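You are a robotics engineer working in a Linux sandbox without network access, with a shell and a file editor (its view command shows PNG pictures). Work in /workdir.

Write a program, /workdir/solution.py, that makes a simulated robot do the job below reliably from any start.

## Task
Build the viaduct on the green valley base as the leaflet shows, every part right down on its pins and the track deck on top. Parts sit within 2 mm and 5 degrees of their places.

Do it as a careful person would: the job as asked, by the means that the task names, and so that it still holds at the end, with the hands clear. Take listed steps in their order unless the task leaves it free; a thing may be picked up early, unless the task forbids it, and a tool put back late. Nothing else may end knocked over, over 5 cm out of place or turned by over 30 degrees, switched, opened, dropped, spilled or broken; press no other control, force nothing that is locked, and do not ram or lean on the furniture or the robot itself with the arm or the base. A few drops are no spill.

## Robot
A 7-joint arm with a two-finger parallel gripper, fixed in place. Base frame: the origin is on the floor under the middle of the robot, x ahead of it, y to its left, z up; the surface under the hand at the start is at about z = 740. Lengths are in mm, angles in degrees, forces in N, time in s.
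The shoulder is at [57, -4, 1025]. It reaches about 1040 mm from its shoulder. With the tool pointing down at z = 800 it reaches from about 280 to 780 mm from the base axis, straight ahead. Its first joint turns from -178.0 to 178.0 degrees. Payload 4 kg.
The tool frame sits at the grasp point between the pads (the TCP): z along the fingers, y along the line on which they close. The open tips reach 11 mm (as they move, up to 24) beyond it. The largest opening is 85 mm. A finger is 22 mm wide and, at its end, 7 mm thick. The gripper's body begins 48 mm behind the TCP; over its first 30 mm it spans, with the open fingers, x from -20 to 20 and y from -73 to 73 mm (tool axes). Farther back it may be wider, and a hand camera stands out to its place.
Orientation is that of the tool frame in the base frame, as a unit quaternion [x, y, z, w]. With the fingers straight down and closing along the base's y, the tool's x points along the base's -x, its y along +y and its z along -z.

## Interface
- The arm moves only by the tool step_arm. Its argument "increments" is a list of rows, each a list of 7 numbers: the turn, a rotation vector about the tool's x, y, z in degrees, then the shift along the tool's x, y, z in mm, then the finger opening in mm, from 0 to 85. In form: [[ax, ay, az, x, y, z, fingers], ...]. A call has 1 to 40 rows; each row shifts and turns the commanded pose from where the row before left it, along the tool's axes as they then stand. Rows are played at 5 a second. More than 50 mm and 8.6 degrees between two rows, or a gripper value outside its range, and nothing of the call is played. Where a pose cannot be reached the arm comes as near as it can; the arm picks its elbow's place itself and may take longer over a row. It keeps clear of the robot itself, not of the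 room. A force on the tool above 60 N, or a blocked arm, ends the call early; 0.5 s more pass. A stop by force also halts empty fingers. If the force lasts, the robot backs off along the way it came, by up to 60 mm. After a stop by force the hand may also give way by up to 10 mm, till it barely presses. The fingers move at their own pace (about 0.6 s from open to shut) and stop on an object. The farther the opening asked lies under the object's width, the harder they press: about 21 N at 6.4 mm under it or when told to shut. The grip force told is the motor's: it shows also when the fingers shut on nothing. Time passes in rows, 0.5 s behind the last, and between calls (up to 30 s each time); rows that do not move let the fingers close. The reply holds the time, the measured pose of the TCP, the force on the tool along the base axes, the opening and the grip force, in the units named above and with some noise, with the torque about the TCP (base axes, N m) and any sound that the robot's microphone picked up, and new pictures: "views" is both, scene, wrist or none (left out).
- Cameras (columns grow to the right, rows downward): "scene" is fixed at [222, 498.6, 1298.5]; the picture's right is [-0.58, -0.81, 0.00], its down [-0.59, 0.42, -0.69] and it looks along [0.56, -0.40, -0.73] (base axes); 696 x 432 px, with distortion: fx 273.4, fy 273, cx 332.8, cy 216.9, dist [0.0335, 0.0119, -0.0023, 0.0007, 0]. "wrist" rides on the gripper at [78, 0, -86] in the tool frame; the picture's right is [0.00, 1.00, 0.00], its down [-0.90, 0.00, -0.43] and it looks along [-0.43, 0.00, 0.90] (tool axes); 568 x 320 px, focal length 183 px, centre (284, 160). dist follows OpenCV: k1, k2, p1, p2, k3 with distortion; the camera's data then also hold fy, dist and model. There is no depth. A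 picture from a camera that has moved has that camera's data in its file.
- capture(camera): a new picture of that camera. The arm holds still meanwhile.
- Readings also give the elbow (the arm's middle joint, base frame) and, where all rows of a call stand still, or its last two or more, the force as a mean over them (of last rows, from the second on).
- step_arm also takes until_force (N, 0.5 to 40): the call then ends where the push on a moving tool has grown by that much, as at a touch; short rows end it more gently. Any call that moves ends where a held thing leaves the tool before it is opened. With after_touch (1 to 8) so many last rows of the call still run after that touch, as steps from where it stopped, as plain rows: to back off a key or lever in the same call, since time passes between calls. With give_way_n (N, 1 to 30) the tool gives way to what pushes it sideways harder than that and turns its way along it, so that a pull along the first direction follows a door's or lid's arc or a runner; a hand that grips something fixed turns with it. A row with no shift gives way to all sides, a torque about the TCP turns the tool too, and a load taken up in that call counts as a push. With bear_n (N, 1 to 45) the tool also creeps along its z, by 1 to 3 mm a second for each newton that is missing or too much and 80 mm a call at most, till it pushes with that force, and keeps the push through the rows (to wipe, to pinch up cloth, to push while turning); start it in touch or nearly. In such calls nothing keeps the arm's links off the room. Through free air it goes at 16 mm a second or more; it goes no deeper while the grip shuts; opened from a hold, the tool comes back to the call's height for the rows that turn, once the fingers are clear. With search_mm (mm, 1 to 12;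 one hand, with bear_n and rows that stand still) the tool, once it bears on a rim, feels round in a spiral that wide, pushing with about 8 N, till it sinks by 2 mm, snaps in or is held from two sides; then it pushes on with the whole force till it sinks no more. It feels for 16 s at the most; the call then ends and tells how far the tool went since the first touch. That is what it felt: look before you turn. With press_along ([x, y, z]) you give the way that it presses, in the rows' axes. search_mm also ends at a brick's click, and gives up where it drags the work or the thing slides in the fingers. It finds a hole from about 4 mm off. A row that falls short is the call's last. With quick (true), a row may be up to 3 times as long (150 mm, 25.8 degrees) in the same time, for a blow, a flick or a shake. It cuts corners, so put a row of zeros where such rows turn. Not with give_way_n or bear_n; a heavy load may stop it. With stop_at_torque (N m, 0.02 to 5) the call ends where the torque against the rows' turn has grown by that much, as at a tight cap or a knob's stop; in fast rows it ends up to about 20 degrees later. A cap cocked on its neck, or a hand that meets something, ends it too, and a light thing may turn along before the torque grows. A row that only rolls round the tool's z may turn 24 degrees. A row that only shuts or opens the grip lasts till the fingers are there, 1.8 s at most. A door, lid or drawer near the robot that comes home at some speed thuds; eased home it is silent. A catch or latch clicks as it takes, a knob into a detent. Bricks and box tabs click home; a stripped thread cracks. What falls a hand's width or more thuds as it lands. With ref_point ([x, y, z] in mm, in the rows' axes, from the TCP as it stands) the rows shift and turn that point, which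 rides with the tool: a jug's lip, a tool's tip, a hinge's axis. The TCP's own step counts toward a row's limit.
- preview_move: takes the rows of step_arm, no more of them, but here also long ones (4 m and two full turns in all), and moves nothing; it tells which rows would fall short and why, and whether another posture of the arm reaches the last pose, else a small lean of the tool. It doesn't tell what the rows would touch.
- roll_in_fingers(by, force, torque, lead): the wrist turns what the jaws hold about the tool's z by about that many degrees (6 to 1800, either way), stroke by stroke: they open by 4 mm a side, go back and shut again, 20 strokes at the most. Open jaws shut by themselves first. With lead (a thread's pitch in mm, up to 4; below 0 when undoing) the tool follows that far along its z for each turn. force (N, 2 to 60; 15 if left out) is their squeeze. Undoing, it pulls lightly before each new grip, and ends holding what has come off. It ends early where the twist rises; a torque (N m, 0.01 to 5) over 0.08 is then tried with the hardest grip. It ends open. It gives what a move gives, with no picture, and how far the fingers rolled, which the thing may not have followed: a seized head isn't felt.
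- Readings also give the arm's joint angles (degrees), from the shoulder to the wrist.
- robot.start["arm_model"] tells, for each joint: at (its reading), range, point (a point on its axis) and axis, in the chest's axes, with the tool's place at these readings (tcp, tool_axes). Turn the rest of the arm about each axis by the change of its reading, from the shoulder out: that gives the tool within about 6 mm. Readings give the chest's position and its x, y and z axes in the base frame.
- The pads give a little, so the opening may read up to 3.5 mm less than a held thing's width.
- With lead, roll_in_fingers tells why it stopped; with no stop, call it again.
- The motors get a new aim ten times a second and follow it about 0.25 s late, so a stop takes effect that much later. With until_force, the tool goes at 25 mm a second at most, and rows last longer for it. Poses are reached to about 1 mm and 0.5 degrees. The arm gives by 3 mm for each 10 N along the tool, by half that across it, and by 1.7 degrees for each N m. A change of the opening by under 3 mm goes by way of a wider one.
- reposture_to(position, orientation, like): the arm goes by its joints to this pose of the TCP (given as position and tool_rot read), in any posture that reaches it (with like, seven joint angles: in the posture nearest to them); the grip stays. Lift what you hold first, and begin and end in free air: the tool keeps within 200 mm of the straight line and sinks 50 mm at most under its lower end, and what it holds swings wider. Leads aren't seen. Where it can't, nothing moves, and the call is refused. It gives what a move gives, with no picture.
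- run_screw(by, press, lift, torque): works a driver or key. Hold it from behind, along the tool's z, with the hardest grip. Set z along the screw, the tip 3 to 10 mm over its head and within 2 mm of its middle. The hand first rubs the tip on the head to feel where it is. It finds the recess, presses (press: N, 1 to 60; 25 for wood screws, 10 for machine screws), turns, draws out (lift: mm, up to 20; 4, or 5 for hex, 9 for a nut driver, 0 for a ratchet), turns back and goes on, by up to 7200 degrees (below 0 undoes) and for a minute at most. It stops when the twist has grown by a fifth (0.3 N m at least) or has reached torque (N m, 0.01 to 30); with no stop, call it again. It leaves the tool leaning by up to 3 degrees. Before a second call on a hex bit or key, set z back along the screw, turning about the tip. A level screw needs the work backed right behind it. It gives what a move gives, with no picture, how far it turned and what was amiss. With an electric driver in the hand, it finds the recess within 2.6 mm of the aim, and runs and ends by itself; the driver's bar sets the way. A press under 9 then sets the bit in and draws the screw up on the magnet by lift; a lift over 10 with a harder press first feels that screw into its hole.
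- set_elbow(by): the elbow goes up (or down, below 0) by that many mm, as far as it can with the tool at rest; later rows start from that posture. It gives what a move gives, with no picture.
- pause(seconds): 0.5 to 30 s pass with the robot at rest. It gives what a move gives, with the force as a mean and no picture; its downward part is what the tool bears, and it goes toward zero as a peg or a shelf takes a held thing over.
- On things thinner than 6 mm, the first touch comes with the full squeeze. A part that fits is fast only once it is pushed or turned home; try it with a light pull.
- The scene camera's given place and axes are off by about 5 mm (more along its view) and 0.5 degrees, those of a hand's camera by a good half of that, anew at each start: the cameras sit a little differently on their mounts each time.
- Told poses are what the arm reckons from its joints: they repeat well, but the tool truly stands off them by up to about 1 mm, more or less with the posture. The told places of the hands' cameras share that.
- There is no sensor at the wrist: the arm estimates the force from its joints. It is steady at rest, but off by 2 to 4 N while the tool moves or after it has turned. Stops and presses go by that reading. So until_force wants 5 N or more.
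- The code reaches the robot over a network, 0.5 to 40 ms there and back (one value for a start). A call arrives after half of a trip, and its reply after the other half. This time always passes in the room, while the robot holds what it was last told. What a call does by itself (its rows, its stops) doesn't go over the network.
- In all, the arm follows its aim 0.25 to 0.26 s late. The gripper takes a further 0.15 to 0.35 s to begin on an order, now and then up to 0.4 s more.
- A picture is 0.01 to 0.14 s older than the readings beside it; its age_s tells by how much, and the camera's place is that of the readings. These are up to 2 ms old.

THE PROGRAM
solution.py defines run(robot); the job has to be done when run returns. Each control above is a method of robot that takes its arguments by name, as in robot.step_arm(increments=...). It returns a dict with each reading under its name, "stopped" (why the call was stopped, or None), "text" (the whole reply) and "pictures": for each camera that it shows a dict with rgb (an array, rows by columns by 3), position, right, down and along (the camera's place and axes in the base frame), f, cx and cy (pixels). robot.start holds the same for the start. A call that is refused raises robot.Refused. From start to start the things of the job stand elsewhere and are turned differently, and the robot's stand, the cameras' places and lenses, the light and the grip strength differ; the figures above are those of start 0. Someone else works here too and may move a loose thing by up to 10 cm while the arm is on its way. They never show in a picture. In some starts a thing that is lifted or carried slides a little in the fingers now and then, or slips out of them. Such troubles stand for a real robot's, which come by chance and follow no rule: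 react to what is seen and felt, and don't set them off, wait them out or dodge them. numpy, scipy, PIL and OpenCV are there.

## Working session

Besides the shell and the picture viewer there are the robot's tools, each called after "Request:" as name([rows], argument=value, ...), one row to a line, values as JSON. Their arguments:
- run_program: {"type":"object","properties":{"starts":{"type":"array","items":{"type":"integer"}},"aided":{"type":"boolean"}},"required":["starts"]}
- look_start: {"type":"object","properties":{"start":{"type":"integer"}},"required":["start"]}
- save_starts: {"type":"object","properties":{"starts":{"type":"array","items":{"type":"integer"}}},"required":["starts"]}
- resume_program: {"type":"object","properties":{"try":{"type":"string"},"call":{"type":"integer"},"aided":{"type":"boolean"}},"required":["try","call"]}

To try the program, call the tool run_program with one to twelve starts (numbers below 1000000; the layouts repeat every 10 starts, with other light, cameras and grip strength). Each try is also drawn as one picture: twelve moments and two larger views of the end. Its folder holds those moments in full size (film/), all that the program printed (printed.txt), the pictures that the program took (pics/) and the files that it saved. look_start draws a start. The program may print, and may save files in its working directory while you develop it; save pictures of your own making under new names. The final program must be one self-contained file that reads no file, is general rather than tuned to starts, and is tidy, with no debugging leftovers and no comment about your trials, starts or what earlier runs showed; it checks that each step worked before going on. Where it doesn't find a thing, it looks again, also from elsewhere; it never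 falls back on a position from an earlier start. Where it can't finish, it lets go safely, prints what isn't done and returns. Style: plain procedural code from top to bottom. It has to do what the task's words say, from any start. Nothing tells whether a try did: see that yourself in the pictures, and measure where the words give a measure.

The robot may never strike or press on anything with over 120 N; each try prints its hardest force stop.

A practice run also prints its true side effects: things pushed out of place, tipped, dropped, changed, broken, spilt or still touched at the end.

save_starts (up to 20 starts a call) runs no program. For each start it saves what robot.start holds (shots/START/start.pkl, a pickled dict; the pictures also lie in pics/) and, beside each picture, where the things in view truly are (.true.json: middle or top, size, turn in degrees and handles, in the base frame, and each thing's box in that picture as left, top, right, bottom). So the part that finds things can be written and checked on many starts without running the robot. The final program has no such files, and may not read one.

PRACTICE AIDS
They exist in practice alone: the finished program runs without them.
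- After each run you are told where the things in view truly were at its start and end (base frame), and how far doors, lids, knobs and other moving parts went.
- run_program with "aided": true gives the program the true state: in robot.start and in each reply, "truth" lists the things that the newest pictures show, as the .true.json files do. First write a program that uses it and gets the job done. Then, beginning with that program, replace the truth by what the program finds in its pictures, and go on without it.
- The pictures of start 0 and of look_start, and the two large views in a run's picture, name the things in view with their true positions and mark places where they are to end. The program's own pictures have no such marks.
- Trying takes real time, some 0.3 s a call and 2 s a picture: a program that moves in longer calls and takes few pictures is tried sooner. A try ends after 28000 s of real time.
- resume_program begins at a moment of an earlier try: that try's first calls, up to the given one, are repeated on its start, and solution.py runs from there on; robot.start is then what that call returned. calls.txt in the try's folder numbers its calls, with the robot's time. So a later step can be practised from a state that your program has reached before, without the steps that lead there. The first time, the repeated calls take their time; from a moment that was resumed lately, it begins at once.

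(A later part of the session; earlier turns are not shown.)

```bash
cd /workdir && wc -l src/*.py && cat src/s1_shapes.py src/s2_arm.py
```

```text
  266 src/s1_shapes.py
   89 src/s2_arm.py
  190 src/s3_move.py
  227 src/s4_camera.py
  148 src/s5_fit.py
  130 src/s6_survey.py
  180 src/s7_find.py
  209 src/s8_plan.py
  364 src/s9_run.py
 1803 total
"""Builds the viaduct on the valley base, in the order of the leaflet.

The hand camera is calibrated on the grain of the table. The base and the parts are found by
fitting their known shapes to pictures. Each part is looked at closely, picked up, measured in the
fingers, lowered on its pins by feel and checked. Lengths are in mm and angles in degrees; a pose is
a 4 x 4 matrix in the robot's base frame.
"""
import itertools

import cv2
import numpy as np
from scipy import ndimage
from scipy.optimize import least_squares
from scipy.spatial import ConvexHull
from scipy.spatial.transform import Rotation


# ---------------------------------------------------------------- poses

UP = np.array([0.0, 0.0, 1.0])


def pose(position=(0, 0, 0), turn=(0, 0, 0)):
    """The pose with that position and rotation vector."""
    result = np.eye(4)
    result[:3, :3] = cv2.Rodrigues(np.radians(np.array(turn, float)))[0]
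    result[:3, 3] = position
    return result


def flat_pose(x, y, z, yaw=0.0):
    return pose((x, y, z), (0, 0, yaw))


def inverse(frame):
    return np.linalg.inv(frame)


def moved(frame, points):
    return np.asarray(points) @ frame[:3, :3].T + frame[:3, 3]


def raised(frame, height):
    return pose((0, 0, height)) @ frame


def turned_about(frame, point, turn):
    return pose(point, turn) @ pose(-np.asarray(point)) @ frame


def turn_of(frame):
    return Rotation.from_matrix(frame[:3, :3]).as_rotvec(degrees=True)


def heading(vector):
    return np.degrees(np.arctan2(vector[1], vector[0]))


def length(vector):
    return np.linalg.norm(vector, axis=-1)


def unit(vector):
    return vector / np.maximum(length(vector), 1e-9)[..., None]


def angle_between(a, b):
    return np.degrees(np.arccos(np.clip(unit(a) @ unit(b), -1, 1)))


def lattice(*axes):
    """All combinations of the values along the axes, one to a row."""
    return np.stack(np.meshgrid(*axes, indexing="ij"), -1).reshape(-1, len(axes)).astype(float)


def around(span, step):
    """Values from -span to span, with zero among them, at most a step apart."""
    return np.linspace(-span, span, 2 * int(np.ceil(span / step)) + 1)


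# ---------------------------------------------------------------- shapes

def solid(corners, is_pin=False):
    """A convex body: its corners and its outward face planes."""
    corners = np.array(corners, float)
    planes = ConvexHull(corners).equations
    first = np.unique(planes.round(4) + 0.0, axis=0, return_index=True)[1]
    return {"corners": corners, "planes": planes[first], "is_pin": is_pin}


def block(xs, ys, zs):
    return solid(list(itertools.product(xs, ys, zs)))


def pin(x, y, z, radius, height):
    rings = ((radius, 0), (radius, height - radius * 0.9), (1.0, height))
    angles = np.arange(8) * np.pi / 4
    return solid([(x + r * np.cos(a), y + r * np.sin(a), z + h) for r, h in rings for a in angles],
                 is_pin=True)


def depth_outside(body, points):
    """For each point, how far it lies outside the body's planes (below 0: inside)."""
    return (points @ body["planes"][:, :3].T + body["planes"][:, 3]).max(-1)


def inside_any(bodies, points):
    result = np.zeros(len(points), bool)
    for body in bodies:
        result |= depth_outside(body, points) < 0
    return result


def edge_pieces(bodies, piece_length):
    """The edges in short pieces: rows of middle, half vector, both face normals and a pin flag."""
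    pieces = []
    for body in bodies:
        corners, planes = body["corners"], body["planes"]
        others = [other for other in bodies if other is not body]
        on_face = np.abs(corners @ planes[:, :3].T + planes[:, 3]) < 1e-3
        for i, j in itertools.combinations(range(len(planes)), 2):
            ends = corners[on_face[:, i] & on_face[:, j]]
            if len(ends) < 2:
                continue
            count = int(np.ceil(length(ends[1] - ends[0]) / piece_length))
            half = (ends[1] - ends[0]) / count / 2
            a, b = planes[i, :3], planes[j, :3]
            beside = 0.1 * unit(np.array([b - 2 * a, a - 2 * b, a + b]))
            for k in range(count):
                middle = ends[0] + half * (2 * k + 1)
                filled = inside_any(others, middle + beside)
                is_seam = (filled[0] or filled[1]) and not filled[2]
                if not is_seam:
                    pieces.append([*middle, *half, *a, *b, body["is_pin"]])
    return np.array(pieces)


def skin_points(bodies, spacing):
    """Points that cover the faces of the bodies, corners and edges included."""
    points = []
    for body in bodies:
        for a, b, c in body["corners"][ConvexHull(body["corners"]).simplices]:
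            count = int(np.ceil(max(length(a - b), length(b - c), length(c - a)) / spacing))
            steps = lattice(range(count + 1), range(count + 1))
            steps = steps[steps.sum(1) <= count] / count
            points.append(a + steps @ [b - a, c - a])
    points = np.concatenate(points)
    first = np.unique(np.round(points / (0.7 * spacing)), axis=0, return_index=True)[1]
    return np.concatenate([points[first]] + [body["corners"] for body in bodies])


def resting_poses(corners, middle):
    """The ways in which a body can lie on the plane z = 0, the upright one first."""
    planes = solid(corners)["planes"]
    rests = []
    for plane in planes[np.argsort(planes[:, 2])]:
        height = -plane[:3] @ middle - plane[3]
        slants = length(np.cross(planes[:, :3], plane[:3]))
        depths = -planes @ [*middle + height * plane[:3], 1]
        if (depths[slants > 1e-3] / slants[slants > 1e-3]).min() > 0.1 * height:
            axis = unit(np.cross(UP, plane[:3]) + (1e-6, 0, 0))
            rests.append(pose((0, 0, height), axis * angle_between(plane[:3], -UP)) @ pose(-middle))
    return rests


def shape(bodies, colour, grip_axes=(), piece_length=7.0):
    """A part of the kit. Its origin is the middle of its underside; x runs along the viaduct."""
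    bulk = np.concatenate([body["corners"] for body in bodies if not body["is_pin"]])
    corners = np.concatenate([body["corners"] for body in bodies])
    middle = (bulk.min(0) + bulk.max(0)) / 2
    return {"bodies": bodies, "colour": colour, "grip_axes": grip_axes, "corners": corners,
            "size": np.ptp(bulk, axis=0), "middle": middle, "rests": resting_poses(corners, middle),
            "edges": edge_pieces(bodies, piece_length), "skin": skin_points(bodies, piece_length)}


def pin_pair(x, z):
    return [pin(x, y, z, 2.5, 8.2) for y in (-9, 9)]


def pier_shape(height):
    return shape([block((-9, 9), (-16, 16), (0, height))] + pin_pair(0, height), "stone", (0, 1))


def channel(half_length, outer, inner, bottom, floor, top):
    xs = (-half_length, half_length)
    return [block(xs, (-outer, outer), (bottom, floor)),
            block(xs, (inner, outer), (floor, top)), block(xs, (-outer, -inner), (floor, top))]


FOOTING_OUTLINE = ((-13, -19), (0, -28), (13, -19), (13, 19), (0, 28), (-13, 19))
VALLEY_X = (-216, -167, -110, -70, -42, 42, 70, 110, 167, 216)
VALLEY_Z = (60, 60, 36, 36, 12, 12, 24, 24, 60, 60)
VALLEY_HALF_WIDTH = 48
RIVER_HALF_WIDTH = 42


def valley_shape():
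    slices = [solid([(VALLEY_X[k], y, z) for k in (i, i + 1) for z in (0, VALLEY_Z[k])
                     for y in (-VALLEY_HALF_WIDTH, VALLEY_HALF_WIDTH)])
              for i in range(len(VALLEY_X) - 1)]
    pins = [body for x in (-192, -90, 0, 90, 192)
            for body in pin_pair(x, np.interp(x, VALLEY_X, VALLEY_Z))]
    valley = shape(slices + pins, "green", piece_length=10.0)
    banks = [[x, y, min(VALLEY_Z), 0, 4, 0, *UP, *UP, 0]
             for x in (-RIVER_HALF_WIDTH, RIVER_HALF_WIDTH) for y in range(-44, 45, 8)]
    valley["edges"] = np.concatenate([valley["edges"], banks])
    return valley


SHAPES = {
    "base": valley_shape(),
    "abutment": shape([block((-20, 20), (-19, 19), (0, 40)), block((-9.4, 20), (-19, 19), (40, 59)),
                       pin(-16, 0, 40, 2, 5)], "stone", (0, 1)),
    "footing": shape([solid([(x, y, z) for x, y in FOOTING_OUTLINE for z in (0, 14)])]
                     + pin_pair(0, 14), "grey", (0,)),
    "short pier": pier_shape(38),
    "medium pier": pier_shape(50),
    "tall pier": pier_shape(62),
    "cap": shape([block((-12, 12), (-19, 19), (0, 12)), pin(-6, 0, 12, 2, 5), pin(6, 0, 12, 2, 5)],
                 "grey", (0, 1)),
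    "girder": shape(channel(44.4, 11.6, 8.55, 0, 6, 16), "red", (1,)),
    "deck": shape(channel(179.8, 14.6, 12.6, 7, 10, 17) + [block((-179.8, 179.8), (-8, 8), (0, 7))],
                  "part", (1,), piece_length=12.0),
}

# The leaflet: each part with its place on the base (x, z, yaw), in building order.
LEAFLET = [
    ("abutment", -190, 60, 180), ("abutment", 190, 60, 0),
    ("footing", -90, 36, 0), ("footing", 0, 12, 0), ("footing", 90, 24, 0),
    ("short pier", -90, 50, 0), ("tall pier", 0, 26, 0), ("medium pier", 90, 38, 0),
    ("cap", -90, 88, 0), ("cap", 0, 88, 0), ("cap", 90, 88, 0),
    ("girder", -135, 100, 0), ("girder", -45, 100, 0), ("girder", 45, 100, 0),
    ("girder", 135, 100, 0),
    ("deck", 0, 109, 0),
]


def tip_reach(opening):
    """How far the finger tips stand beyond the TCP; the fingers swing on links."""
    return np.sqrt(57.15 ** 2 - (opening / 2 - 4.9) ** 2) - 32.0


def hand_bodies(opening):
    """The two fingers and the rest of the hand, as convex bodies in the tool frame."""
    tip, y = tip_reach(opening), opening / 2

    def pair(half_width, *outline):
        return [solid([(x, side * b, z) for x in (-half_width, half_width) for b, z in outline])
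                for side in (-1, 1)]

    fingers = pair(11, (y, tip), (y + 7.5, tip), (y + 12.5, tip - 8), (y + 14, tip - 38),
                   (y, tip - 38))
    rest = pair(19.5, (y, tip - 45), (y + 14, tip - 45), (22, -92), (5, -92), (5, -82))
    rest += pair(14, (y, tip - 37), (y + 30, tip - 38), (69 + y / 9, -48 - y / 1.5), (60, -96),
                 (25, -100))
    angles = np.arange(12) * np.pi / 6
    rest += [block((-18, 18), (-30, 30), (-100, -53)),
             solid([(r * np.cos(a), r * np.sin(a), z) for a in angles
                    for r, z in ((39, -95), (42, -330))]),
             block((-56, -28), (-20, 20), (-132, -85)),
             solid([(x, b, z) for x, z in ((92, -82), (103, -108), (64, -95), (38, -135))
                    for b in (-22, 22)]),
             block((30, 80), (-47, 47), (-170, -138))]
    return fingers, rest


# ---------------------------------------------------------------- the arm's joints

SHOULDER = np.array([60.0, 0.0, 1025.0])
UPPER_ARM, FOREARM, HAND_LENGTH = 420.8, 314.4, 309.5
JOINT_LIMITS = np.array([175, 126, 175, 145, 175, 117, 175])
FULL_REACH = 728.0
SWIVELS = np.radians(np.arange(-60, 61, 10))


def tool_pose(position, camera_side, tilt):
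    """The hand with its camera toward a heading; a tilt above 0 swings the fingers that way too."""
    return pose(position, (0, 0, camera_side)) @ pose(turn=(0, -tilt, 0)) @ pose(turn=(180, 0, 0))


def wrist_of(tool):
    return tool[:3, 3] - HAND_LENGTH * tool[:3, 2]


def arm_at(joints):
    """The tool's pose and the elbow's place at these joint angles."""
    q = joints
    elbow = (pose(SHOULDER, (0, 0, q[0])) @ pose(turn=(0, q[1], 0))
             @ pose((0, 0, UPPER_ARM), (0, 0, -q[2])))
    tool = (elbow @ pose(turn=(0, q[3], 0)) @ pose((0, 0, FOREARM), (0, 0, -q[4]))
            @ pose(turn=(0, q[5], 0)) @ pose((0, 0, HAND_LENGTH), (0, 0, 180 - q[6])))
    return tool, elbow[:3, 3]


def postures(tool):
    """Joint angles and elbow places that give this pose, one for each swivel of the elbow."""
    line = wrist_of(tool) - SHOULDER
    span = length(line)
    if not 200 < span < UPPER_ARM + FOREARM:
        return np.zeros((0, 7)), np.zeros((0, 3))
    ahead = line / span
    side = unit(np.cross(UP, ahead))
    along = (span ** 2 + UPPER_ARM ** 2 - FOREARM ** 2) / (2 * span)
    out = np.outer(np.cos(SWIVELS), np.cross(ahead, side)) + np.outer(np.sin(SWIVELS), side)
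    upper = (along * ahead + np.sqrt(UPPER_ARM ** 2 - along ** 2) * out) / UPPER_ARM
    fore = (line - UPPER_ARM * upper) / FOREARM
    hand = np.broadcast_to(tool[:3, 2], fore.shape)
    shoulder_axis, elbow_axis = unit(np.cross(UP, upper)), unit(np.cross(upper, fore))
    wrist_axis = unit(np.cross(fore, hand))

    def roll(a, b, axis):
        return np.arctan2((np.cross(a, b) * axis).sum(-1), (a * b).sum(-1))

    joints = [np.stack([np.arctan2(upper[:, 1], upper[:, 0]), np.arccos(upper[:, 2]),
                        -roll(shoulder_axis, elbow_axis, upper), roll(upper, fore, elbow_axis),
                        -roll(elbow_axis, flip * wrist_axis, fore),
                        roll(fore, hand, flip * wrist_axis),
                        -roll(flip * wrist_axis, -tool[:3, 1], hand)], 1) for flip in (1, -1)]
    return np.degrees(np.concatenate(joints)), np.tile(SHOULDER + UPPER_ARM * upper, (2, 1))


def best_posture(job, tool):
    """The easiest joint angles for a pose and their strain, or None where there are none."""
    joints, elbows = postures(tool)
    if length(wrist_of(tool) - SHOULDER) > FULL_REACH + 1 or not len(joints):
        return None
    room = (JOINT_LIMITS - np.abs(joints)).min(1)
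    from_wall = wall_distance(job, elbows)
    strain = (np.tile(SWIVELS, 2) ** 2 + (np.maximum(30 - room, 0) / 25) ** 2
              + 2 * (np.maximum(22 - np.abs(joints[:, 5]), 0) / 15) ** 2
              + (joints[:, 4] / 140) ** 2 + 0.3 * (joints[:, 5] < 0)
              + (np.maximum(12 - joints[:, 1], 0) / 12) ** 2
              + (np.maximum(150 - from_wall, 0) / 50) ** 2)
    strain[(room < 7) | (from_wall < 90) | (np.abs(joints[:, 0]) > 120)] = np.inf
    best = strain.argmin()
    return (joints[best], strain[best]) if np.isfinite(strain[best]) else None


def leaned_into_reach(tool, pivot):
    """The pose, leaned about a point as little as brings it into reach, and that lean."""
    axis = unit(np.cross(wrist_of(tool) - pivot, SHOULDER - pivot))
    far, arm = length(SHOULDER - pivot), length(wrist_of(tool) - pivot)
    widest = np.arccos(np.clip((far ** 2 + arm ** 2 - FULL_REACH ** 2) / (2 * far * arm), -1, 1))
    lean = max(angle_between(wrist_of(tool) - pivot, SHOULDER - pivot) - np.degrees(widest), 0.0)
    return turned_about(tool, pivot, lean * axis), lean


def wall_distance(job, points):
    """How far each point is from the nearest wall or leaflet."""
    distance = np.full(len(points), 1000.0)
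    for wall in job["walls"]:
        distance = np.minimum(distance, depth_outside(wall, points))
    return distance
```

```bash
cd /workdir && cat src/s3_move.py src/s4_camera.py
```

```text
# ---------------------------------------------------------------- obstacles

FAR = 25.0
TALLEST_PART = 70.0


def bodies_at(bodies, frame):
    back = inverse(frame)
    return [{"corners": moved(frame, body["corners"]), "planes": body["planes"] @ back,
             "is_pin": body["is_pin"]} for body in bodies]


def known_things(job):
    return ([job["base"]] if job["base"] else []) + job["built"] + job["loose"]


def obstacles(job, without=None):
    """All that stands on the table as convex bodies, packed for clearance()."""
    bodies = list(job["clutter"])
    for thing in known_things(job):
        if thing is not without:
            boxed = [block(*zip(b["corners"].min(0), b["corners"].max(0))) if b["is_pin"] else b
                     for b in SHAPES[thing["kind"]]["bodies"]]
            bodies += bodies_at(boxed, thing["pose"])
    return {"low": np.array([body["corners"].min(0) for body in bodies]) - FAR,
            "high": np.array([body["corners"].max(0) for body in bodies]) + FAR,
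            "planes": np.array([np.resize(body["planes"], (8, 4)) for body in bodies])}


def clearance(things, points):
    """The least distance of the points from the obstacles, up to FAR."""
    least = FAR
    near = ((things["low"] < points.max(0)) & (things["high"] > points.min(0))).all(1)
    for planes, high in zip(things["planes"][near], things["high"][near]):
        low_points = points[points[:, 2] < high[2]]
        least = min(least, (planes[:, :3] @ low_points.T + planes[:, 3:]).max(0).min())
    return least


def hand_points(job, opening):
    """Points on the fingers and on the rest of the hand, in the tool frame."""
    key = int(round(opening))
    if key not in job["hand points"]:
        fingers, rest = hand_bodies(key)
        job["hand points"][key] = skin_points(fingers, 5), skin_points(rest, 13)
    return job["hand points"][key]


def hand_room(job, things, tool, opening):
    """The room round the hand; its bulky upper part is given a wider berth than the fingers."""
    fingers, rest = (moved(tool, points) for points in hand_points(job, opening))
    return min(clearance(things, fingers), clearance(things, rest) - 3,
               wall_distance(job, fingers).min() - 3, wall_distance(job, rest).min() - 6,
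               rest[:, 2].min() - job["table"] - 5)


# ---------------------------------------------------------------- moving

def take_in(job, reply):
    """Keeps the readings of a reply."""
    job["reply"] = reply
    job["tool"] = pose(reply["position"],
                       Rotation.from_quat(reply["tool_rot"]).as_rotvec(degrees=True))
    job["opening"] = float(np.clip(reply["gripper_width"], 0, 85))
    return reply


def slide(job, goal, step=30.0, **options):
    """Moves the tool straight to a pose and tells whether it got there."""
    start = job["tool"]
    shift, turn = goal[:3, 3] - start[:3, 3], turn_of(inverse(start) @ goal)
    count = int(np.clip(np.ceil(max(length(shift) / step, length(turn) / 5)), 1, 40))
    rows = [[*turn / count, *shift @ (start @ pose(turn=turn * k / count))[:3, :3] / count,
             job["grip"]] for k in range(count)]
    reply = take_in(job, job["robot"].step_arm(increments=np.array(rows).tolist(), **options))
    return not reply["stopped"] and length(job["tool"][:3, 3] - goal[:3, 3]) < 3


def set_grip(job, opening):
    job["grip"] = float(opening)
    take_in(job, job["robot"].step_arm(increments=[[0, 0, 0, 0, 0, 0, job["grip"]]] * 2))


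def tip_of(tool):
    return moved(tool, (0, 0, 20))


def hover(tool, height):
    above = raised(tool, height)
    return leaned_into_reach(above, tip_of(above))[0]


def nearest_posture(tool, like):
    joints = postures(tool)[0]
    joints = joints[(np.abs(joints) < JOINT_LIMITS - 2).all(1)]
    return joints[length(joints - like).argmin()] if len(joints) else None


def room_at(job, things, tool, headroom=0.0):
    """The room round the hand and what it holds, if they are to stay that far above the table."""
    room, floor = hand_room(job, things, tool, job["opening"]), job["table"] + headroom
    if job["held"]:
        part = moved(tool @ job["in hand"], SHAPES[job["held"]["kind"]]["skin"])
        room = min(room, clearance(things, part), wall_distance(job, part).min(),
                   part[:, 2].min() - floor)
    return min(room, tip_of(tool)[2] - floor - 10)


def swing_is_free(job, things, start, end):
    """Whether the arm can go by its joints from one posture to the other."""
    ends = [arm_at(start)[0], arm_at(end)[0]]
    a, b = (tool[:3, 3] for tool in ends)
    needed = np.clip(min(room_at(job, things, tool) for tool in ends) - 1, 6, 14)
    count = int(max(length(b - a) / 12, np.abs(end - start).max() / 5)) + 3
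    for share in np.linspace(0, 1, count):
        tool, elbow = arm_at(start + share * (end - start))
        strays = length(tool[:3, 3] - a - share * (b - a)) > 150 or tool[2, 3] < min(a[2], b[2]) - 30
        if (strays or wall_distance(job, elbow[None])[0] < 80
                or room_at(job, things, tool, TALLEST_PART - 5) < needed):
            return False
    return True


def off_the_walls(job, tool):
    """The pose, shifted level until the hand has room to swing."""
    points = moved(tool, hand_points(job, job["opening"])[1])
    for wall in job["walls"]:
        lack = max(30 - depth_outside(wall, points).min(), 0)
        tool = pose(lack * unit(wall["planes"][0, :3] * (1, 1, 0))) @ tool
    return tool


def routes(job, goal, joints):
    """Ways to a pose, the lowest first: where to rise to, the swings' stops and where to sink from."""
    ahead = heading(job["middle"] - SHOULDER[:2])
    for detour in (False, True):
        for level in job["table"] + np.array([110, 135, 160, 185, 215, 250]):
            above = [hover(tool, max(level - tool[2, 3], 0)) for tool in (job["tool"], goal)]
            first, last = (off_the_walls(job, tool) for tool in above)
            stops = [(first, nearest_posture(first, job["reply"]["joint angles"])),
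                     (last, nearest_posture(last, joints))]
            for end in (first, last) if detour else ():
                side = np.clip(heading(moved(flat_pose(0, 0, 0, -ahead), end[:3, 0])), -155, 155)
                middle = tool_pose([*job["middle"], max(first[2, 3], last[2, 3])], ahead + side, 0)
                stops.insert(-1, (middle, (best_posture(job, middle) or [None])[0]))
            if all(angles is not None for _, angles in stops):
                yield above[0], stops, above[1]


def slide_through(job, poses):
    """Slides along the poses in turn and tells whether nothing stopped the arm."""
    for tool in poses:
        if length(tool[:3, 3] - job["tool"][:3, 3]) > 2:
            slide(job, tool)
            if job["reply"]["stopped"]:
                return False
    return True


def swing(job, tool, joints, halvings=2):
    """Goes to a pose by the joints, in halves if that is refused. Tells whether nothing stopped it."""
    try:
        reply = job["robot"].reposture_to(
            position=tool[:3, 3].tolist(), like=joints.tolist(),
            orientation=Rotation.from_matrix(tool[:3, :3]).as_quat().tolist())
        return not take_in(job, reply)["stopped"]
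    except job["robot"].Refused:
        if not halvings:
            raise
    half_way = (joints + job["reply"]["joint angles"]) / 2
    return (swing(job, arm_at(half_way)[0], half_way, halvings - 1)
            and swing(job, tool, joints, halvings - 1))


def travel(job, goal):
    """Takes the tool over all obstacles to a pose in free air and tells whether it got there."""
    found = best_posture(job, goal)
    things = obstacles(job, job["held"])
    for rise_to, stops, sink_from in routes(job, goal, found[0]) if found else ():
        if all(swing_is_free(job, things, a[1], b[1]) for a, b in zip(stops, stops[1:])):
            try:
                return (slide_through(job, [rise_to, stops[0][0]])
                        and all(swing(job, *stop) for stop in stops[1:])
                        and slide_through(job, [sink_from, goal])
                        and length(job["tool"][:3, 3] - goal[:3, 3]) < 4)
            except job["robot"].Refused:
                continue
    return False


# ---------------------------------------------------------------- pictures

def project(view, points):
    """Pixel places of points; those behind the camera land far outside the picture."""
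    local = (points - view["camera"][:3, 3]) @ view["camera"][:3, :3]
    return local[..., :2] / np.maximum(local[..., 2:], 1e-3) * view["focal"] + view["centre"]


def rays(view, pixels):
    flat = (pixels - view["centre"]) / view["focal"]
    return flat @ view["camera"][:3, :2].T + view["camera"][:3, 2]


def on_level(view, pixels, z):
    """Where the pixels' rays meet a level plane."""
    eye, way = view["camera"][:3, 3], rays(view, pixels)
    return eye + way * (z - eye[2]) / np.minimum(way[..., 2:], -1e-3)


def look_up(image, pixels, outside=0):
    """The image's values at the nearest pixels."""
    u, v = np.moveaxis(np.rint(np.clip(pixels, -9, 9999)).astype(int), -1, 0)
    within = (u >= 0) & (v >= 0) & (u < image.shape[1]) & (v < image.shape[0])
    return np.where(within, image[v * within, u * within], outside)


def from_above(view, image, points, outside=0.0):
    """The image as it falls on a two-dimensional grid of points."""
    pixels = np.clip(project(view, points), -9, 9999).astype(np.float32)
    return cv2.remap(image.astype(np.float32), pixels, None, cv2.INTER_LINEAR, borderValue=outside)


def outline_mask(view, bodies, frame, margin=0):
    """The pixels that the bodies cover, widened by a margin."""
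    mask = np.zeros(view["rgb"].shape[:2], np.uint8)
    for body in bodies:
        corners = moved(frame, body["corners"])
        depth = (corners - view["camera"][:3, 3]) @ view["camera"][:3, 2] - 8
        cuts = [corners[i] + (corners[j] - corners[i]) * depth[i] / (depth[i] - depth[j])
                for i in np.flatnonzero(depth > 0) for j in np.flatnonzero(depth <= 0)]
        if (depth > 0).any():
            pixels = project(view, np.array([*corners[depth > 0], *cuts]))
            cv2.fillConvexPoly(mask, cv2.convexHull(np.rint(pixels).astype(np.int32)), 1)
    return cv2.dilate(mask, np.ones((2 * margin + 1,) * 2, np.uint8)) > 0


def ramp(values, zero, one):
    return np.clip((values - zero) / (one - zero), 0, 1)


def tones(rgb):
    """Lightness, redness and yellowness, all logarithmic: light and colour cast only shift them."""
    red, green, blue = np.moveaxis(np.log(cv2.GaussianBlur(rgb, (0, 0), 0.8) + 2), -1, 0)
    return np.stack([(red + green + blue) / 3, red - green, green - blue], -1)


def wood_tone(view, tone, table):
    """The tone of the table top, which is the large yellowish area within the arm's reach."""
    pixels = lattice(range(0, tone.shape[1], 4), range(0, tone.shape[0], 4))
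    places = on_level(view, pixels, table)
    u, v = pixels.astype(int).T
    samples = tone[v, u]
    likely = (view["clear"][v, u] & (length(places[:, :2]) < 900) & (samples[:, 0] > 3.9)
              & (samples[:, 1] > -0.06) & (samples[:, 1] < 0.3))
    samples = samples[likely] if likely.sum() > 50 else samples
    yellow = np.percentile(samples[:, 2], 88)
    return np.median(samples[np.abs(samples[:, 2] - yellow + 0.03) < 0.08], 0)


def sort_colours(job, view, wood=None):
    """Gives each pixel its likeness, from 0 to 1, to each of the kit's colours."""
    tone = tones(view["rgb"])
    wood = wood_tone(view, tone, job["table"]) if wood is None else wood.copy()
    woody = view["clear"] & (length(tone[..., 1:] - wood[1:]) < 0.05)
    if woody.sum() > 2000:
        wood[0] = np.percentile(tone[woody, 0], 60)
    light, red, yellow = np.moveaxis(tone - wood, -1, 0)
    green = ramp(red, -0.10, -0.17) * ramp(yellow, 0.0, 0.12)
    neutral = ramp(red, 0.25, 0.15) * ramp(red, -0.28, -0.18) * (1 - green)
    dull = ramp(yellow + 1.2 * red + 0.27 * np.clip(light, -1.25, 0), -0.12, -0.19)
    pale = ramp(yellow + 0.08 * np.clip(light, -1, 0), -0.09, -0.15)
    colours = {"green": green,
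               "blue": ramp(red, -0.22, -0.35) * ramp(yellow, -0.12, -0.22),
               "red": ramp(red, 0.2, 0.36),
               "grey": neutral * pale * ramp(light, -1.5, -1.1),
               "stone": neutral * dull * ramp(light, 0.12, -0.02)}
    colours["part"] = np.max([colours["red"], neutral * dull, pale * ramp(red, -0.3, -0.2),
                              ramp(red - yellow, 0.12, 0.2)], axis=0)
    colours["thing"] = np.max([*colours.values(), dull, ramp(light, -1.0, -1.3)], axis=0)
    colours["not table"] = np.maximum(colours["thing"], ramp(light, -0.4, -0.6))
    view["colours"] = {name: cv2.morphologyEx(image, cv2.MORPH_CLOSE, np.ones((5, 5)))
                       for name, image in colours.items()}
    view["wood"] = wood


def aim_view(job, view):
    """Applies the hand camera's calibration to a view and masks the hand in it."""
    view["camera"] = view["tool"] @ job["mount"]
    fingers, rest = hand_bodies(view["opening"])
    margin = 2 if job["calibrated"] else 14
    view["clear"] = ~(outline_mask(view, fingers, view["tool"], margin)
                      | outline_mask(view, rest[:5], view["tool"], 2 * margin))


def told_pose(picture):
    axes = np.stack([picture[name] for name in ("right", "down", "along")], 1)
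    return pose(picture["position"], Rotation.from_matrix(axes).as_rotvec(degrees=True))


def make_view(job, reply, camera):
    picture = reply["pictures"][camera]
    rgb = np.asarray(picture["rgb"], np.float32)
    view = {"tool": job["tool"], "camera": told_pose(picture), "opening": job["opening"], "rgb": rgb,
            "focal": np.array([picture["f"], picture.get("fy", picture["f"])]),
            "centre": np.array([picture["cx"], picture["cy"]])}
    if "dist" in picture:
        lens = np.diag([*view["focal"], 1.0])
        lens[:2, 2] = view["centre"]
        view["rgb"] = cv2.undistort(rgb, lens, np.asarray(picture["dist"], float))
    view["clear"] = view["rgb"].max(-1) > 0
    if camera == "wrist":
        aim_view(job, view)
    sort_colours(job, view, job["wood"] if camera == "wrist" else None)
    return view


def snap(job, camera="wrist"):
    """Lets the arm come to rest and takes a picture."""
    reply = job["robot"].step_arm(increments=[[0, 0, 0, 0, 0, 0, job["grip"]]], views=camera)
    return make_view(job, take_in(job, reply), camera)


def vantage(job, target, camera_side, tilt, distance):
    """The tool pose that shows a point at that distance, clear of the fingers."""
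    tool = tool_pose((0, 0, 0), camera_side, tilt)
    seen = moved(tool @ job["mount"], distance * unit(np.array([0, -0.15, 1])))
    return pose(target - seen) @ tool


def look_at(job, target, camera_side, tilt, distance):
    """Takes a picture of a point from as near the wished vantage as the arm can get."""
    things = obstacles(job, job["held"])
    changes = lattice(around(100, 20), around(40, 10), (0, 30, 60))
    tried = 0
    for turn, nod, back in changes[np.argsort(length(changes / (30, 15, 40)), kind="stable")]:
        tool = vantage(job, target, camera_side + turn, tilt + nod, distance + back)
        found = best_posture(job, tool)
        if found and found[1] < 2.5 and room_at(job, things, tool) > 15:
            if travel(job, tool):
                return [snap(job)]
            tried += 1
            if tried == 3:
                break
    return []


# ---------------------------------------------------------------- calibration

def table_grid(job, xs, ys):
    """A grid of points on the table, laid out along the base."""
    grid = moved(job["front"], lattice(xs, ys, [0])).reshape(len(xs), len(ys), 3)
    grid[..., 2] = job["table"]
    return grid


def grain_matches(job, views):
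    """Pixels that show the same spot of wood grain in two views, with their weights."""
    grid = table_grid(job, np.arange(-400, 401), np.arange(-520, 81))
    maps = []
    for view in views:
        flat = from_above(view, np.log(view["rgb"] @ np.float32([0.2, 0.4, 0.4]) + 4), grid)
        eye = view["camera"][:3, 3]
        usable = from_above(view, view["clear"] & (view["colours"]["thing"] < 0.7), grid) > 0.9
        usable &= length(grid - eye) ** 2 / (eye[2] - job["table"]) < 620
        maps.append((cv2.GaussianBlur(flat, (0, 0), 1.2) - cv2.GaussianBlur(flat, (0, 0), 5),
                     cv2.erode(usable.astype(np.uint8), np.ones((55, 55)), borderValue=0)))
    matches = []
    for i, j in itertools.combinations(range(len(views)), 2):
        found = []
        for a, b in np.argwhere((maps[i][1] & maps[j][1])[30:-30:20, 30:-30:20]) * 20 + 30:
            fit = cv2.matchTemplate(maps[j][0][a - 30:a + 31, b - 30:b + 31],
                                    maps[i][0][a - 18:a + 19, b - 18:b + 19], cv2.TM_CCOEFF_NORMED)
            k, m = np.unravel_index(fit.argmax(), fit.shape)
            if fit[k, m] < 0.7 or min(k, m) == 0 or max(k, m) == 24:
                continue
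            c = fit[k - 1:k + 2, m - 1:m + 2].astype(float)
            mixed = (c[2, 2] + c[0, 0] - c[0, 2] - c[2, 0]) / 4
            sharpness = -np.array([[c[2, 1] + c[0, 1] - 2 * c[1, 1], mixed],
                                   [mixed, c[1, 2] + c[1, 0] - 2 * c[1, 1]]])
            if np.linalg.eigvalsh(sharpness)[0] > 0.003:
                slope = np.array([c[2, 1] - c[0, 1], c[1, 2] - c[1, 0]]) / 2
                shift = np.linalg.solve(sharpness, slope) + (k - 12, m - 12)
                axes = job["front"][:3, :2]
                found.append((project(views[i], grid[a, b]),
                              project(views[j], grid[a, b] + axes @ shift),
                              axes @ np.linalg.cholesky(sharpness / 0.15)))
        if found:
            matches.append((i, j, *(np.array(column) for column in zip(*found))))
    return matches


def calibrate(job, views):
    """Finds how the camera sits on its mount, and the table's height, so that all views agree."""
    values, table, mount = np.zeros(7), job["table"], job["mount"]

    def mismatch(values, matches):
        error = pose(values[:3], values[3:6])
        aimed = [dict(view, camera=view["tool"] @ mount @ error) for view in views]
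        z = table + values[6]
        gaps = [np.einsum("ni,nij->nj", on_level(aimed[i], a, z) - on_level(aimed[j], b, z), w)
                for i, j, a, b, w in matches]
        return np.concatenate([gap.ravel() for gap in gaps] + [values / (9, 9, 9, 1, 1, 1, 9)])

    for tolerance in (1.0, 0.3, 0.25):
        matches = grain_matches(job, views)
        as_told = tolerance < 1 and abs(values[6]) < 3
        limits = np.array([30, 30, 30, 5, 5, 5, 0.2 if as_told else 40])
        result = least_squares(mismatch, np.clip(values, -0.9 * limits, 0.9 * limits), args=(matches,),
                               bounds=(-limits, limits), loss="cauchy", f_scale=tolerance)
        values = result.x
        job.update(mount=mount @ pose(values[:3], values[3:6]), table=table + values[6])
        job["calibrated"] = len(result.fun) > 200 and np.median(np.abs(result.fun)) < 0.5
        for view in views:
            aim_view(job, view)
    return job["calibrated"]
```

```bash
cd /workdir && cat src/s9_run.py
```

```text
# ---------------------------------------------------------------- keeping track of the parts

def note(job, *a): a[0] == "STEP" and "_keep" in globals() and _keep(job); print(f"[{len(globals().get('_LOG', [])) - 1}]", *[np.round(x, 2) if isinstance(x, (float, np.floating)) else x for x in a])  # DBG
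def dd(a, b): e = inverse(a) @ b; return np.r_[e[:3, 3], turn_of(e)]  # DBG
def all_but(things, *left_out):
    return [thing for thing in things if not any(thing is other for other in left_out)]


def lose(job, thing, place):
    """Notes that a part is no longer where it was thought to be, and where to look for it."""
    job["loose"] = all_but(job["loose"], thing)
    job["lost at"].append(np.array([*place[:2], job["table"]]))


def looks_gone(job, thing, views):
    return colour_share(thing, all_but(known_things(job), thing), views, unseen=1.0) < 0.55


def forget_gone(job, views):
    """Drops the loose parts whose places the views show empty, and tells whether there were any."""
    gone = [thing for thing in job["loose"] if looks_gone(job, thing, views)]
    for thing in gone:
        note(job, "GONE", thing["kind"], middle_of(thing), colour_share(thing, all_but(known_things(job), thing), views, unseen=1.0))  # DBG
        lose(job, thing, middle_of(thing))
    return bool(gone)


def look_round(job, place):
    """Pictures of a place from above and from four sides."""
    views = []
    for offset in ((0, 0), (-90, -70), (-90, 70), (90, 70), (90, -70)):
        target = place + job["front"][:3, :2] @ offset
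        tilt = np.interp(length(target[:2]), (400, 800), (0, 20))
        wished = vantage(job, target, heading(place), tilt, 250)
        target += (off_the_walls(job, wished) - wished)[:3, 3]
        views += look_at(job, target, heading(place), tilt, 250)
    return views


def search(job, kind):
    """Looks for lost parts where they were last seen and, if that fails, all over."""
    if not job["lost at"] and any(thing["kind"] == kind for thing in job["loose"]):
        return
    set_grip(job, 0)
    for _ in range(4):
        if job["lost at"] and missing_kinds(job):
            views = look_round(job, job["lost at"].pop(0))
            forget_gone(job, views)
            find_parts(job, views, True)
            note(job, "searched", len(views), missing_kinds(job), [(t["kind"], middle_of(t), t["pose"][2, :3], round(t["trust"], 2)) for t in job["loose"][-1:]])  # DBG
    if missing_kinds(job):
        views = survey(job)
        forget_gone(job, views)
        find_parts(job, views, True)
        map_clutter(job, views)
        note(job, "surveyed", len(views), missing_kinds(job), [(t["kind"], middle_of(t), t["pose"][2, :3], round(t["trust"], 2)) for t in job["loose"][-1:]])  # DBG
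    job["lost at"] = []


# ---------------------------------------------------------------- checking the work

def sight_work(job, view, others):
    """The small change of pose that lays the base, and what stands on it, on this picture."""
    moves = np.diag([1, 1, 1, 0, 0, 0.15])[[0, 1, 2, 5]]
    change, share, amount = fit_edges([job["base"]] + job["built"], others, [view], moves)
    note(job, "  work", dd(job["base"]["pose"], change @ job["base"]["pose"])[[0, 1, 2, 5]], share, amount)  # DBG
    return change


def is_seated(job, thing, most_lift):
    """Whether a part stands at its seat with no corner higher than it should be."""
    corners = SHAPES[thing["kind"]]["corners"]
    errors = moved(thing["pose"], corners) - moved(thing["seat"], corners)
    note(job, "  seated?", dd(thing["seat"], thing["pose"]), errors[:, 2].max(), thing["trust"])  # DBG
    return (thing["trust"] > LEAST_TRUST and errors[:, 2].max() < most_lift
            and length(errors.mean(0)[:2]) < 2.5)


def measure_at_seat(job, thing, views, moves):
    """Fits a part near its seat, in views that are lined up on the rest of the work."""
    thing["pose"] = thing["seat"]
    others = all_but(known_things(job), thing)
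    views = [dict(view, camera=inverse(sight_work(job, view, [thing])) @ view["camera"])
             for view in views]
    for some_moves in moves:
        change, share, _ = fit_edges([thing], others, views, some_moves)
        thing["pose"] = change @ thing["pose"]
    thing["trust"] = share * colour_share(thing, others, views)


def inspect(job, thing):
    """Measures a part at its seat from near by, from the side and from above."""
    shape, away = SHAPES[thing["kind"]], heading(job["front"][:3, 1])
    set_grip(job, 0)
    views = []
    for side in (-1, 1):
        point = moved(thing["seat"], shape["middle"]) + side * 0.45 * shape["size"][0] * job["front"][:3, 0]
        views += look_at(job, point, away + 15 * side, 55, 170)
        views += look_at(job, point, away + 15 * side, 20, 170)
    turns = np.degrees(4 / shape["size"].max())
    measure_at_seat(job, thing, views, [np.diag([6, 6, 10, 0, 0, 0])[:3],
                                        np.diag([1.5, 1.5, 1.5, turns, turns, turns]),
                                        np.diag([1.5, 1.5, 1.5, turns, turns, turns])])


def check_seat(job, thing):
    """Counts a part as built if it is seen to sit; else it is loose where it lies, or lost."""
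    job["loose"] = all_but(job["loose"], thing) + [thing]
    measure_at_seat(job, thing, [snap(job)], [level_moves(3, np.degrees(3 / SHAPES[thing["kind"]]["size"].max()))])
    sits = thing["kind"] != "deck" and is_seated(job, thing, 2.0)
    if not sits:
        inspect(job, thing)
        sits = is_seated(job, thing, 2.0)
    if sits:
        job["loose"] = all_but(job["loose"], thing)
        job["built"].append(thing)
    elif thing["trust"] < LEAST_TRUST:
        lose(job, thing, thing["seat"][:3, 3])


# ---------------------------------------------------------------- handling

TOUCH = 8.0
NUDGES = ((0, 0), (1.1, 0), (-1.1, 0), (0, 1.1), (0, -1.1), (2.2, 0), (-2.2, 0), (0, 2.2), (0, -2.2))


def feel_to(job, goal):
    """Moves the tool slowly till it is there or touches something. Gives the height that is left."""
    slide(job, goal, step=3 if length(goal[:3, 3] - job["tool"][:3, 3]) < 40 else 5, until_force=TOUCH)
    return job["tool"][2, 3] - goal[2, 3]


def rise(job):
    """Lifts the hand, gently at first, over the loose parts."""
    slide(job, hover(job["tool"], 12), step=6)
    slide(job, hover(job["tool"], max(job["table"] + 95 - tip_of(job["tool"])[2], 40)), step=20)


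def let_go(job, opening):
    set_grip(job, opening)
    job["held"] = None
    rise(job)


def holds(job):
    """Whether the part is still in the fingers; one that has slipped out is noted as lost."""
    if job["held"] and job["reply"]["stopped"]:
        set_grip(job, 0)
    if job["held"] and job["opening"] < 0.5 * job["held width"]:
        note(job, "SLIPPED", job["tool"][:3, 3])  # DBG
        lose(job, job["held"], tip_of(job["tool"]))
        job["held"] = None
    return bool(job["held"])


def backed_off(job, tool):
    """A pose over the loose parts from which the camera sees what is to come between the fingers."""
    things = obstacles(job)
    height = max(job["table"] + 95 - tip_of(tool)[2], 50)
    for share in (1, 0.5, 0):
        shift = tool[:3, 2] * (1, 1, 0) * share * height / tool[2, 2]
        above = hover(pose(shift) @ tool, height)
        if best_posture(job, above) and room_at(job, things, above) > 10:
            break
    return above


def sight_part(job, thing):
    """Looks closely at a loose part. Gives the change of its pose, or None if things have moved."""
    view = snap(job)
    if forget_gone(job, [view]):
        return None
    moves = level_moves(4, np.degrees(5 / SHAPES[thing["kind"]]["size"].max()))
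    change, share, _ = fit_edges([thing], all_but(known_things(job), thing), [view], moves)
    note(job, "  look", dd(thing["pose"], change @ thing["pose"])[[0, 1, 5]], share)  # DBG
    if share < LEAST_TRUST:
        lose(job, thing, middle_of(thing))
        return None
    thing["pose"] = change @ thing["pose"]
    return change


def squared(in_hand, planned):
    """A part's pose in the hand once the pads have centred it and turned it flat against them."""
    error = in_hand @ inverse(planned)
    x, _, z = moved(error, (0, 0, 15)) - (0, 0, 15)
    return pose((x, 0, z)) @ turned_about(planned, (0, 0, 15), (0, turn_of(error)[1], 0))


def measure_in_hand(job, view):
    """Finds how the part sits in the fingers, slid or not, and tells whether it was seen there."""
    part = dict(job["held"], pose=view["tool"] @ job["in hand"])
    x, y, z = view["tool"][:3, :3].T
    turn = np.degrees(1 / SHAPES[part["kind"]]["size"].max())
    steady = fit_edges([part], [], [view], level_moves(1.5, turn))
    slid = fit_edges([part], [], [view],
                     [[*8 * x, 0, 0, 0], [*8 * z, 0, 0, 0], [0, 0, 0, *min(30 * turn, 16) * y]])
    has_slid = slid[1] > steady[1] + 0.12
    note(job, "  SLID" if has_slid else "  hand", dd(part["pose"], steady[0] @ part["pose"])[[0, 1, 5]], steady[1], dd(view["tool"], slid[0] @ view["tool"])[[0, 2, 4]], slid[1])  # DBG
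    change, share, _ = slid if has_slid else steady
    if share > 0.5:
        job["in hand"] = inverse(view["tool"]) @ change @ part["pose"]
    return share > 0.5


def pick(job, plan, squarely):
    """Looks closely at the part, grips it and lifts it. Tells whether it is held."""
    thing = plan["thing"]
    set_grip(job, plan["opening"])
    change = sight_part(job, thing) if travel(job, backed_off(job, plan["pick"])) else None
    if change is None:
        note(job, "NO PICK")  # DBG
        return False
    goal = change @ plan["pick"]
    if feel_to(job, raised(goal, 30)) < 3 and feel_to(job, goal) < 2:
        set_grip(job, 0)
        view = snap(job)
        note(job, "  grip", job["opening"], plan["width"], dd(goal, job["tool"])[:3])  # DBG
        in_hand = inverse(job["tool"]) @ thing["pose"]
        job.update({"held": thing, "held width": job["opening"],
                    "in hand": squared(in_hand, plan["in hand"]) if squarely else in_hand})
        if (0.6 * plan["width"] < job["opening"] < plan["width"] + 4
                and (not squarely or measure_in_hand(job, view))):
            rise(job)
            return holds(job)
    note(job, "BAD GRIP", dd(goal, job["tool"]), job["reply"]["contact_force"])  # DBG
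    let_go(job, plan["opening"])
    lose(job, thing, middle_of(thing))
    return False


def carry(job, goal):
    """Takes the held part to a pose and tells whether it has arrived there."""
    for _ in range(2):
        arrived = travel(job, goal)
        if not holds(job):
            return False
        if arrived:
            return True
        note(job, "NO WAY")  # DBG
    return False


def park(job, plan):
    """Sets the held part down at a free spot, where it is then looked for."""
    thing = job["held"]
    if carry(job, hover(plan["place"], 85)):
        slide(job, raised(plan["place"], 40), step=15)
        left = feel_to(job, raised(plan["place"], -1.5))
        note(job, "parked", left)  # DBG
        let_go(job, plan["release"])
        lose(job, thing, tip_of(plan["place"]))


def lower_on(job, seat, step):
    """Lowers the held part on a seat by feel and gives how far above the seat it comes to rest.

    Girders and the deck go down a little aside, clear of what stands at one of their ends.
    """
    def tool_at(aside, height):
        shifted = pose(aside * job["base"]["pose"][:3, 0] + 6 * UP) @ seat
        leaned = leaned_into_reach(shifted @ inverse(job["in hand"]), shifted[:3, 3])[0]
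        return raised(leaned, height - 6)

    aside = 0.0
    if step[0] == "deck":
        left = feel_to(job, tool_at(2, -4)) - 4
        if left > 3.5:
            return left
        aside = -0.5
        feel_to(job, tool_at(aside, left))
    elif step[0] == "girder" and sum(other[0] == "girder" for other in steps_left(job)) > 1:
        feel_to(job, tool_at(2.5, 10))
        feel_to(job, tool_at(0, 7))
    return feel_to(job, tool_at(aside, -5)) - 5


def fit_on(job, plan, step):
    """Lowers the held part on its pins, trying a little to each side if it doesn't go down."""
    thing, above = job["held"], hover(plan["place"], 30)
    thing.update(seat=plan["goal"], step=step)
    for nudge in NUDGES if carry(job, above) else ():
        view = snap(job)
        if not (holds(job) and measure_in_hand(job, view)):
            break
        held = dict(thing, pose=view["tool"] @ job["in hand"])
        seat = sight_work(job, view, [held]) @ plan["goal"] @ pose((*nudge, 0))
        left = lower_on(job, seat, step)
        note(job, "  lowered", nudge, left, dd(plan["goal"], job["tool"] @ job["in hand"]), job["reply"]["contact_force"])  # DBG
        if not holds(job):
            break
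        if left < (1.3 if step[0] in ("girder", "deck") else 2.0):
            let_go(job, plan["release"])
            check_seat(job, thing)
            break
        slide(job, hover(job["tool"], 30 - left), step=8)


def put_aside(job):
    """Gets rid of a part that could not be fitted: at a free spot, or else where it came from."""
    for plan in plans_to_put_down(job) if holds(job) else ():
        park(job, plan)
        if not job["held"]:
            break


# ---------------------------------------------------------------- the job

MOST_MOVES_FOR_A_STEP = 9


def new_job(robot):
    job = {"robot": robot, "table": 740.0, "calibrated": False, "wood": None, "walls": [],
           "base": None, "built": [], "loose": [], "held": None, "lost at": [], "surveys": 0,
           "hand points": {}, "grip": 85.0, "middle": np.array([470.0, 0.0])}
    job["clutter"] = [block((-1500, 1500), (-1500, 1500), (0, job["table"] + 100))]
    take_in(job, robot.start)
    job["mount"] = inverse(job["tool"]) @ told_pose(robot.start["pictures"]["wrist"])
    return job


def take_stock(job):
    """Finds the base, the walls and the parts, and tells whether building can begin."""
    set_grip(job, 0)
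    for _ in range(3) if seek_base(job) else ():
        views = survey(job)
        if calibrate(job, views) and place_base(job, views):
            find_parts(job, views, False)
            map_clutter(job, views)
            note(job, "stock", missing_kinds(job), job["table"], job["mount"][:3, 3], dd(np.eye(4), job["base"]["pose"]), min(t["trust"] for t in job["loose"]))  # DBG
            return True
    return False


def build(job):
    """Works through the leaflet until it is done or one step has had all its tries."""
    moves = {step: 0 for step in LEAFLET}
    while steps_left(job) and not job["held"]:
        step = steps_left(job)[0]
        moves[step] += 1
        if moves[step] > MOST_MOVES_FOR_A_STEP:
            break
        search(job, step[0])
        plan, direct = plan_step(job, step)
        note(job, "STEP", step[:2], direct, plan and (plan["thing"]["kind"], middle_of(plan["thing"])[:2].round(), round(plan["cost"], 1)))  # DBG
        if plan and pick(job, plan, direct):
            if direct:
                fit_on(job, plan, step)
            else:
                park(job, plan)
            put_aside(job)


def run(robot):
    job = new_job(robot)
    if take_stock(job):
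        build(job)
        travel(job, tool_pose([*job["middle"], job["table"] + 220], heading(job["middle"]), 0))
    else:
        print("The valley base was not found.")
    for kind, x, *_ in steps_left(job):
        print(f"Not done: the {kind} at {x} mm from the middle of the base.")
    if not steps_left(job):
        print("The viaduct is built.")
```

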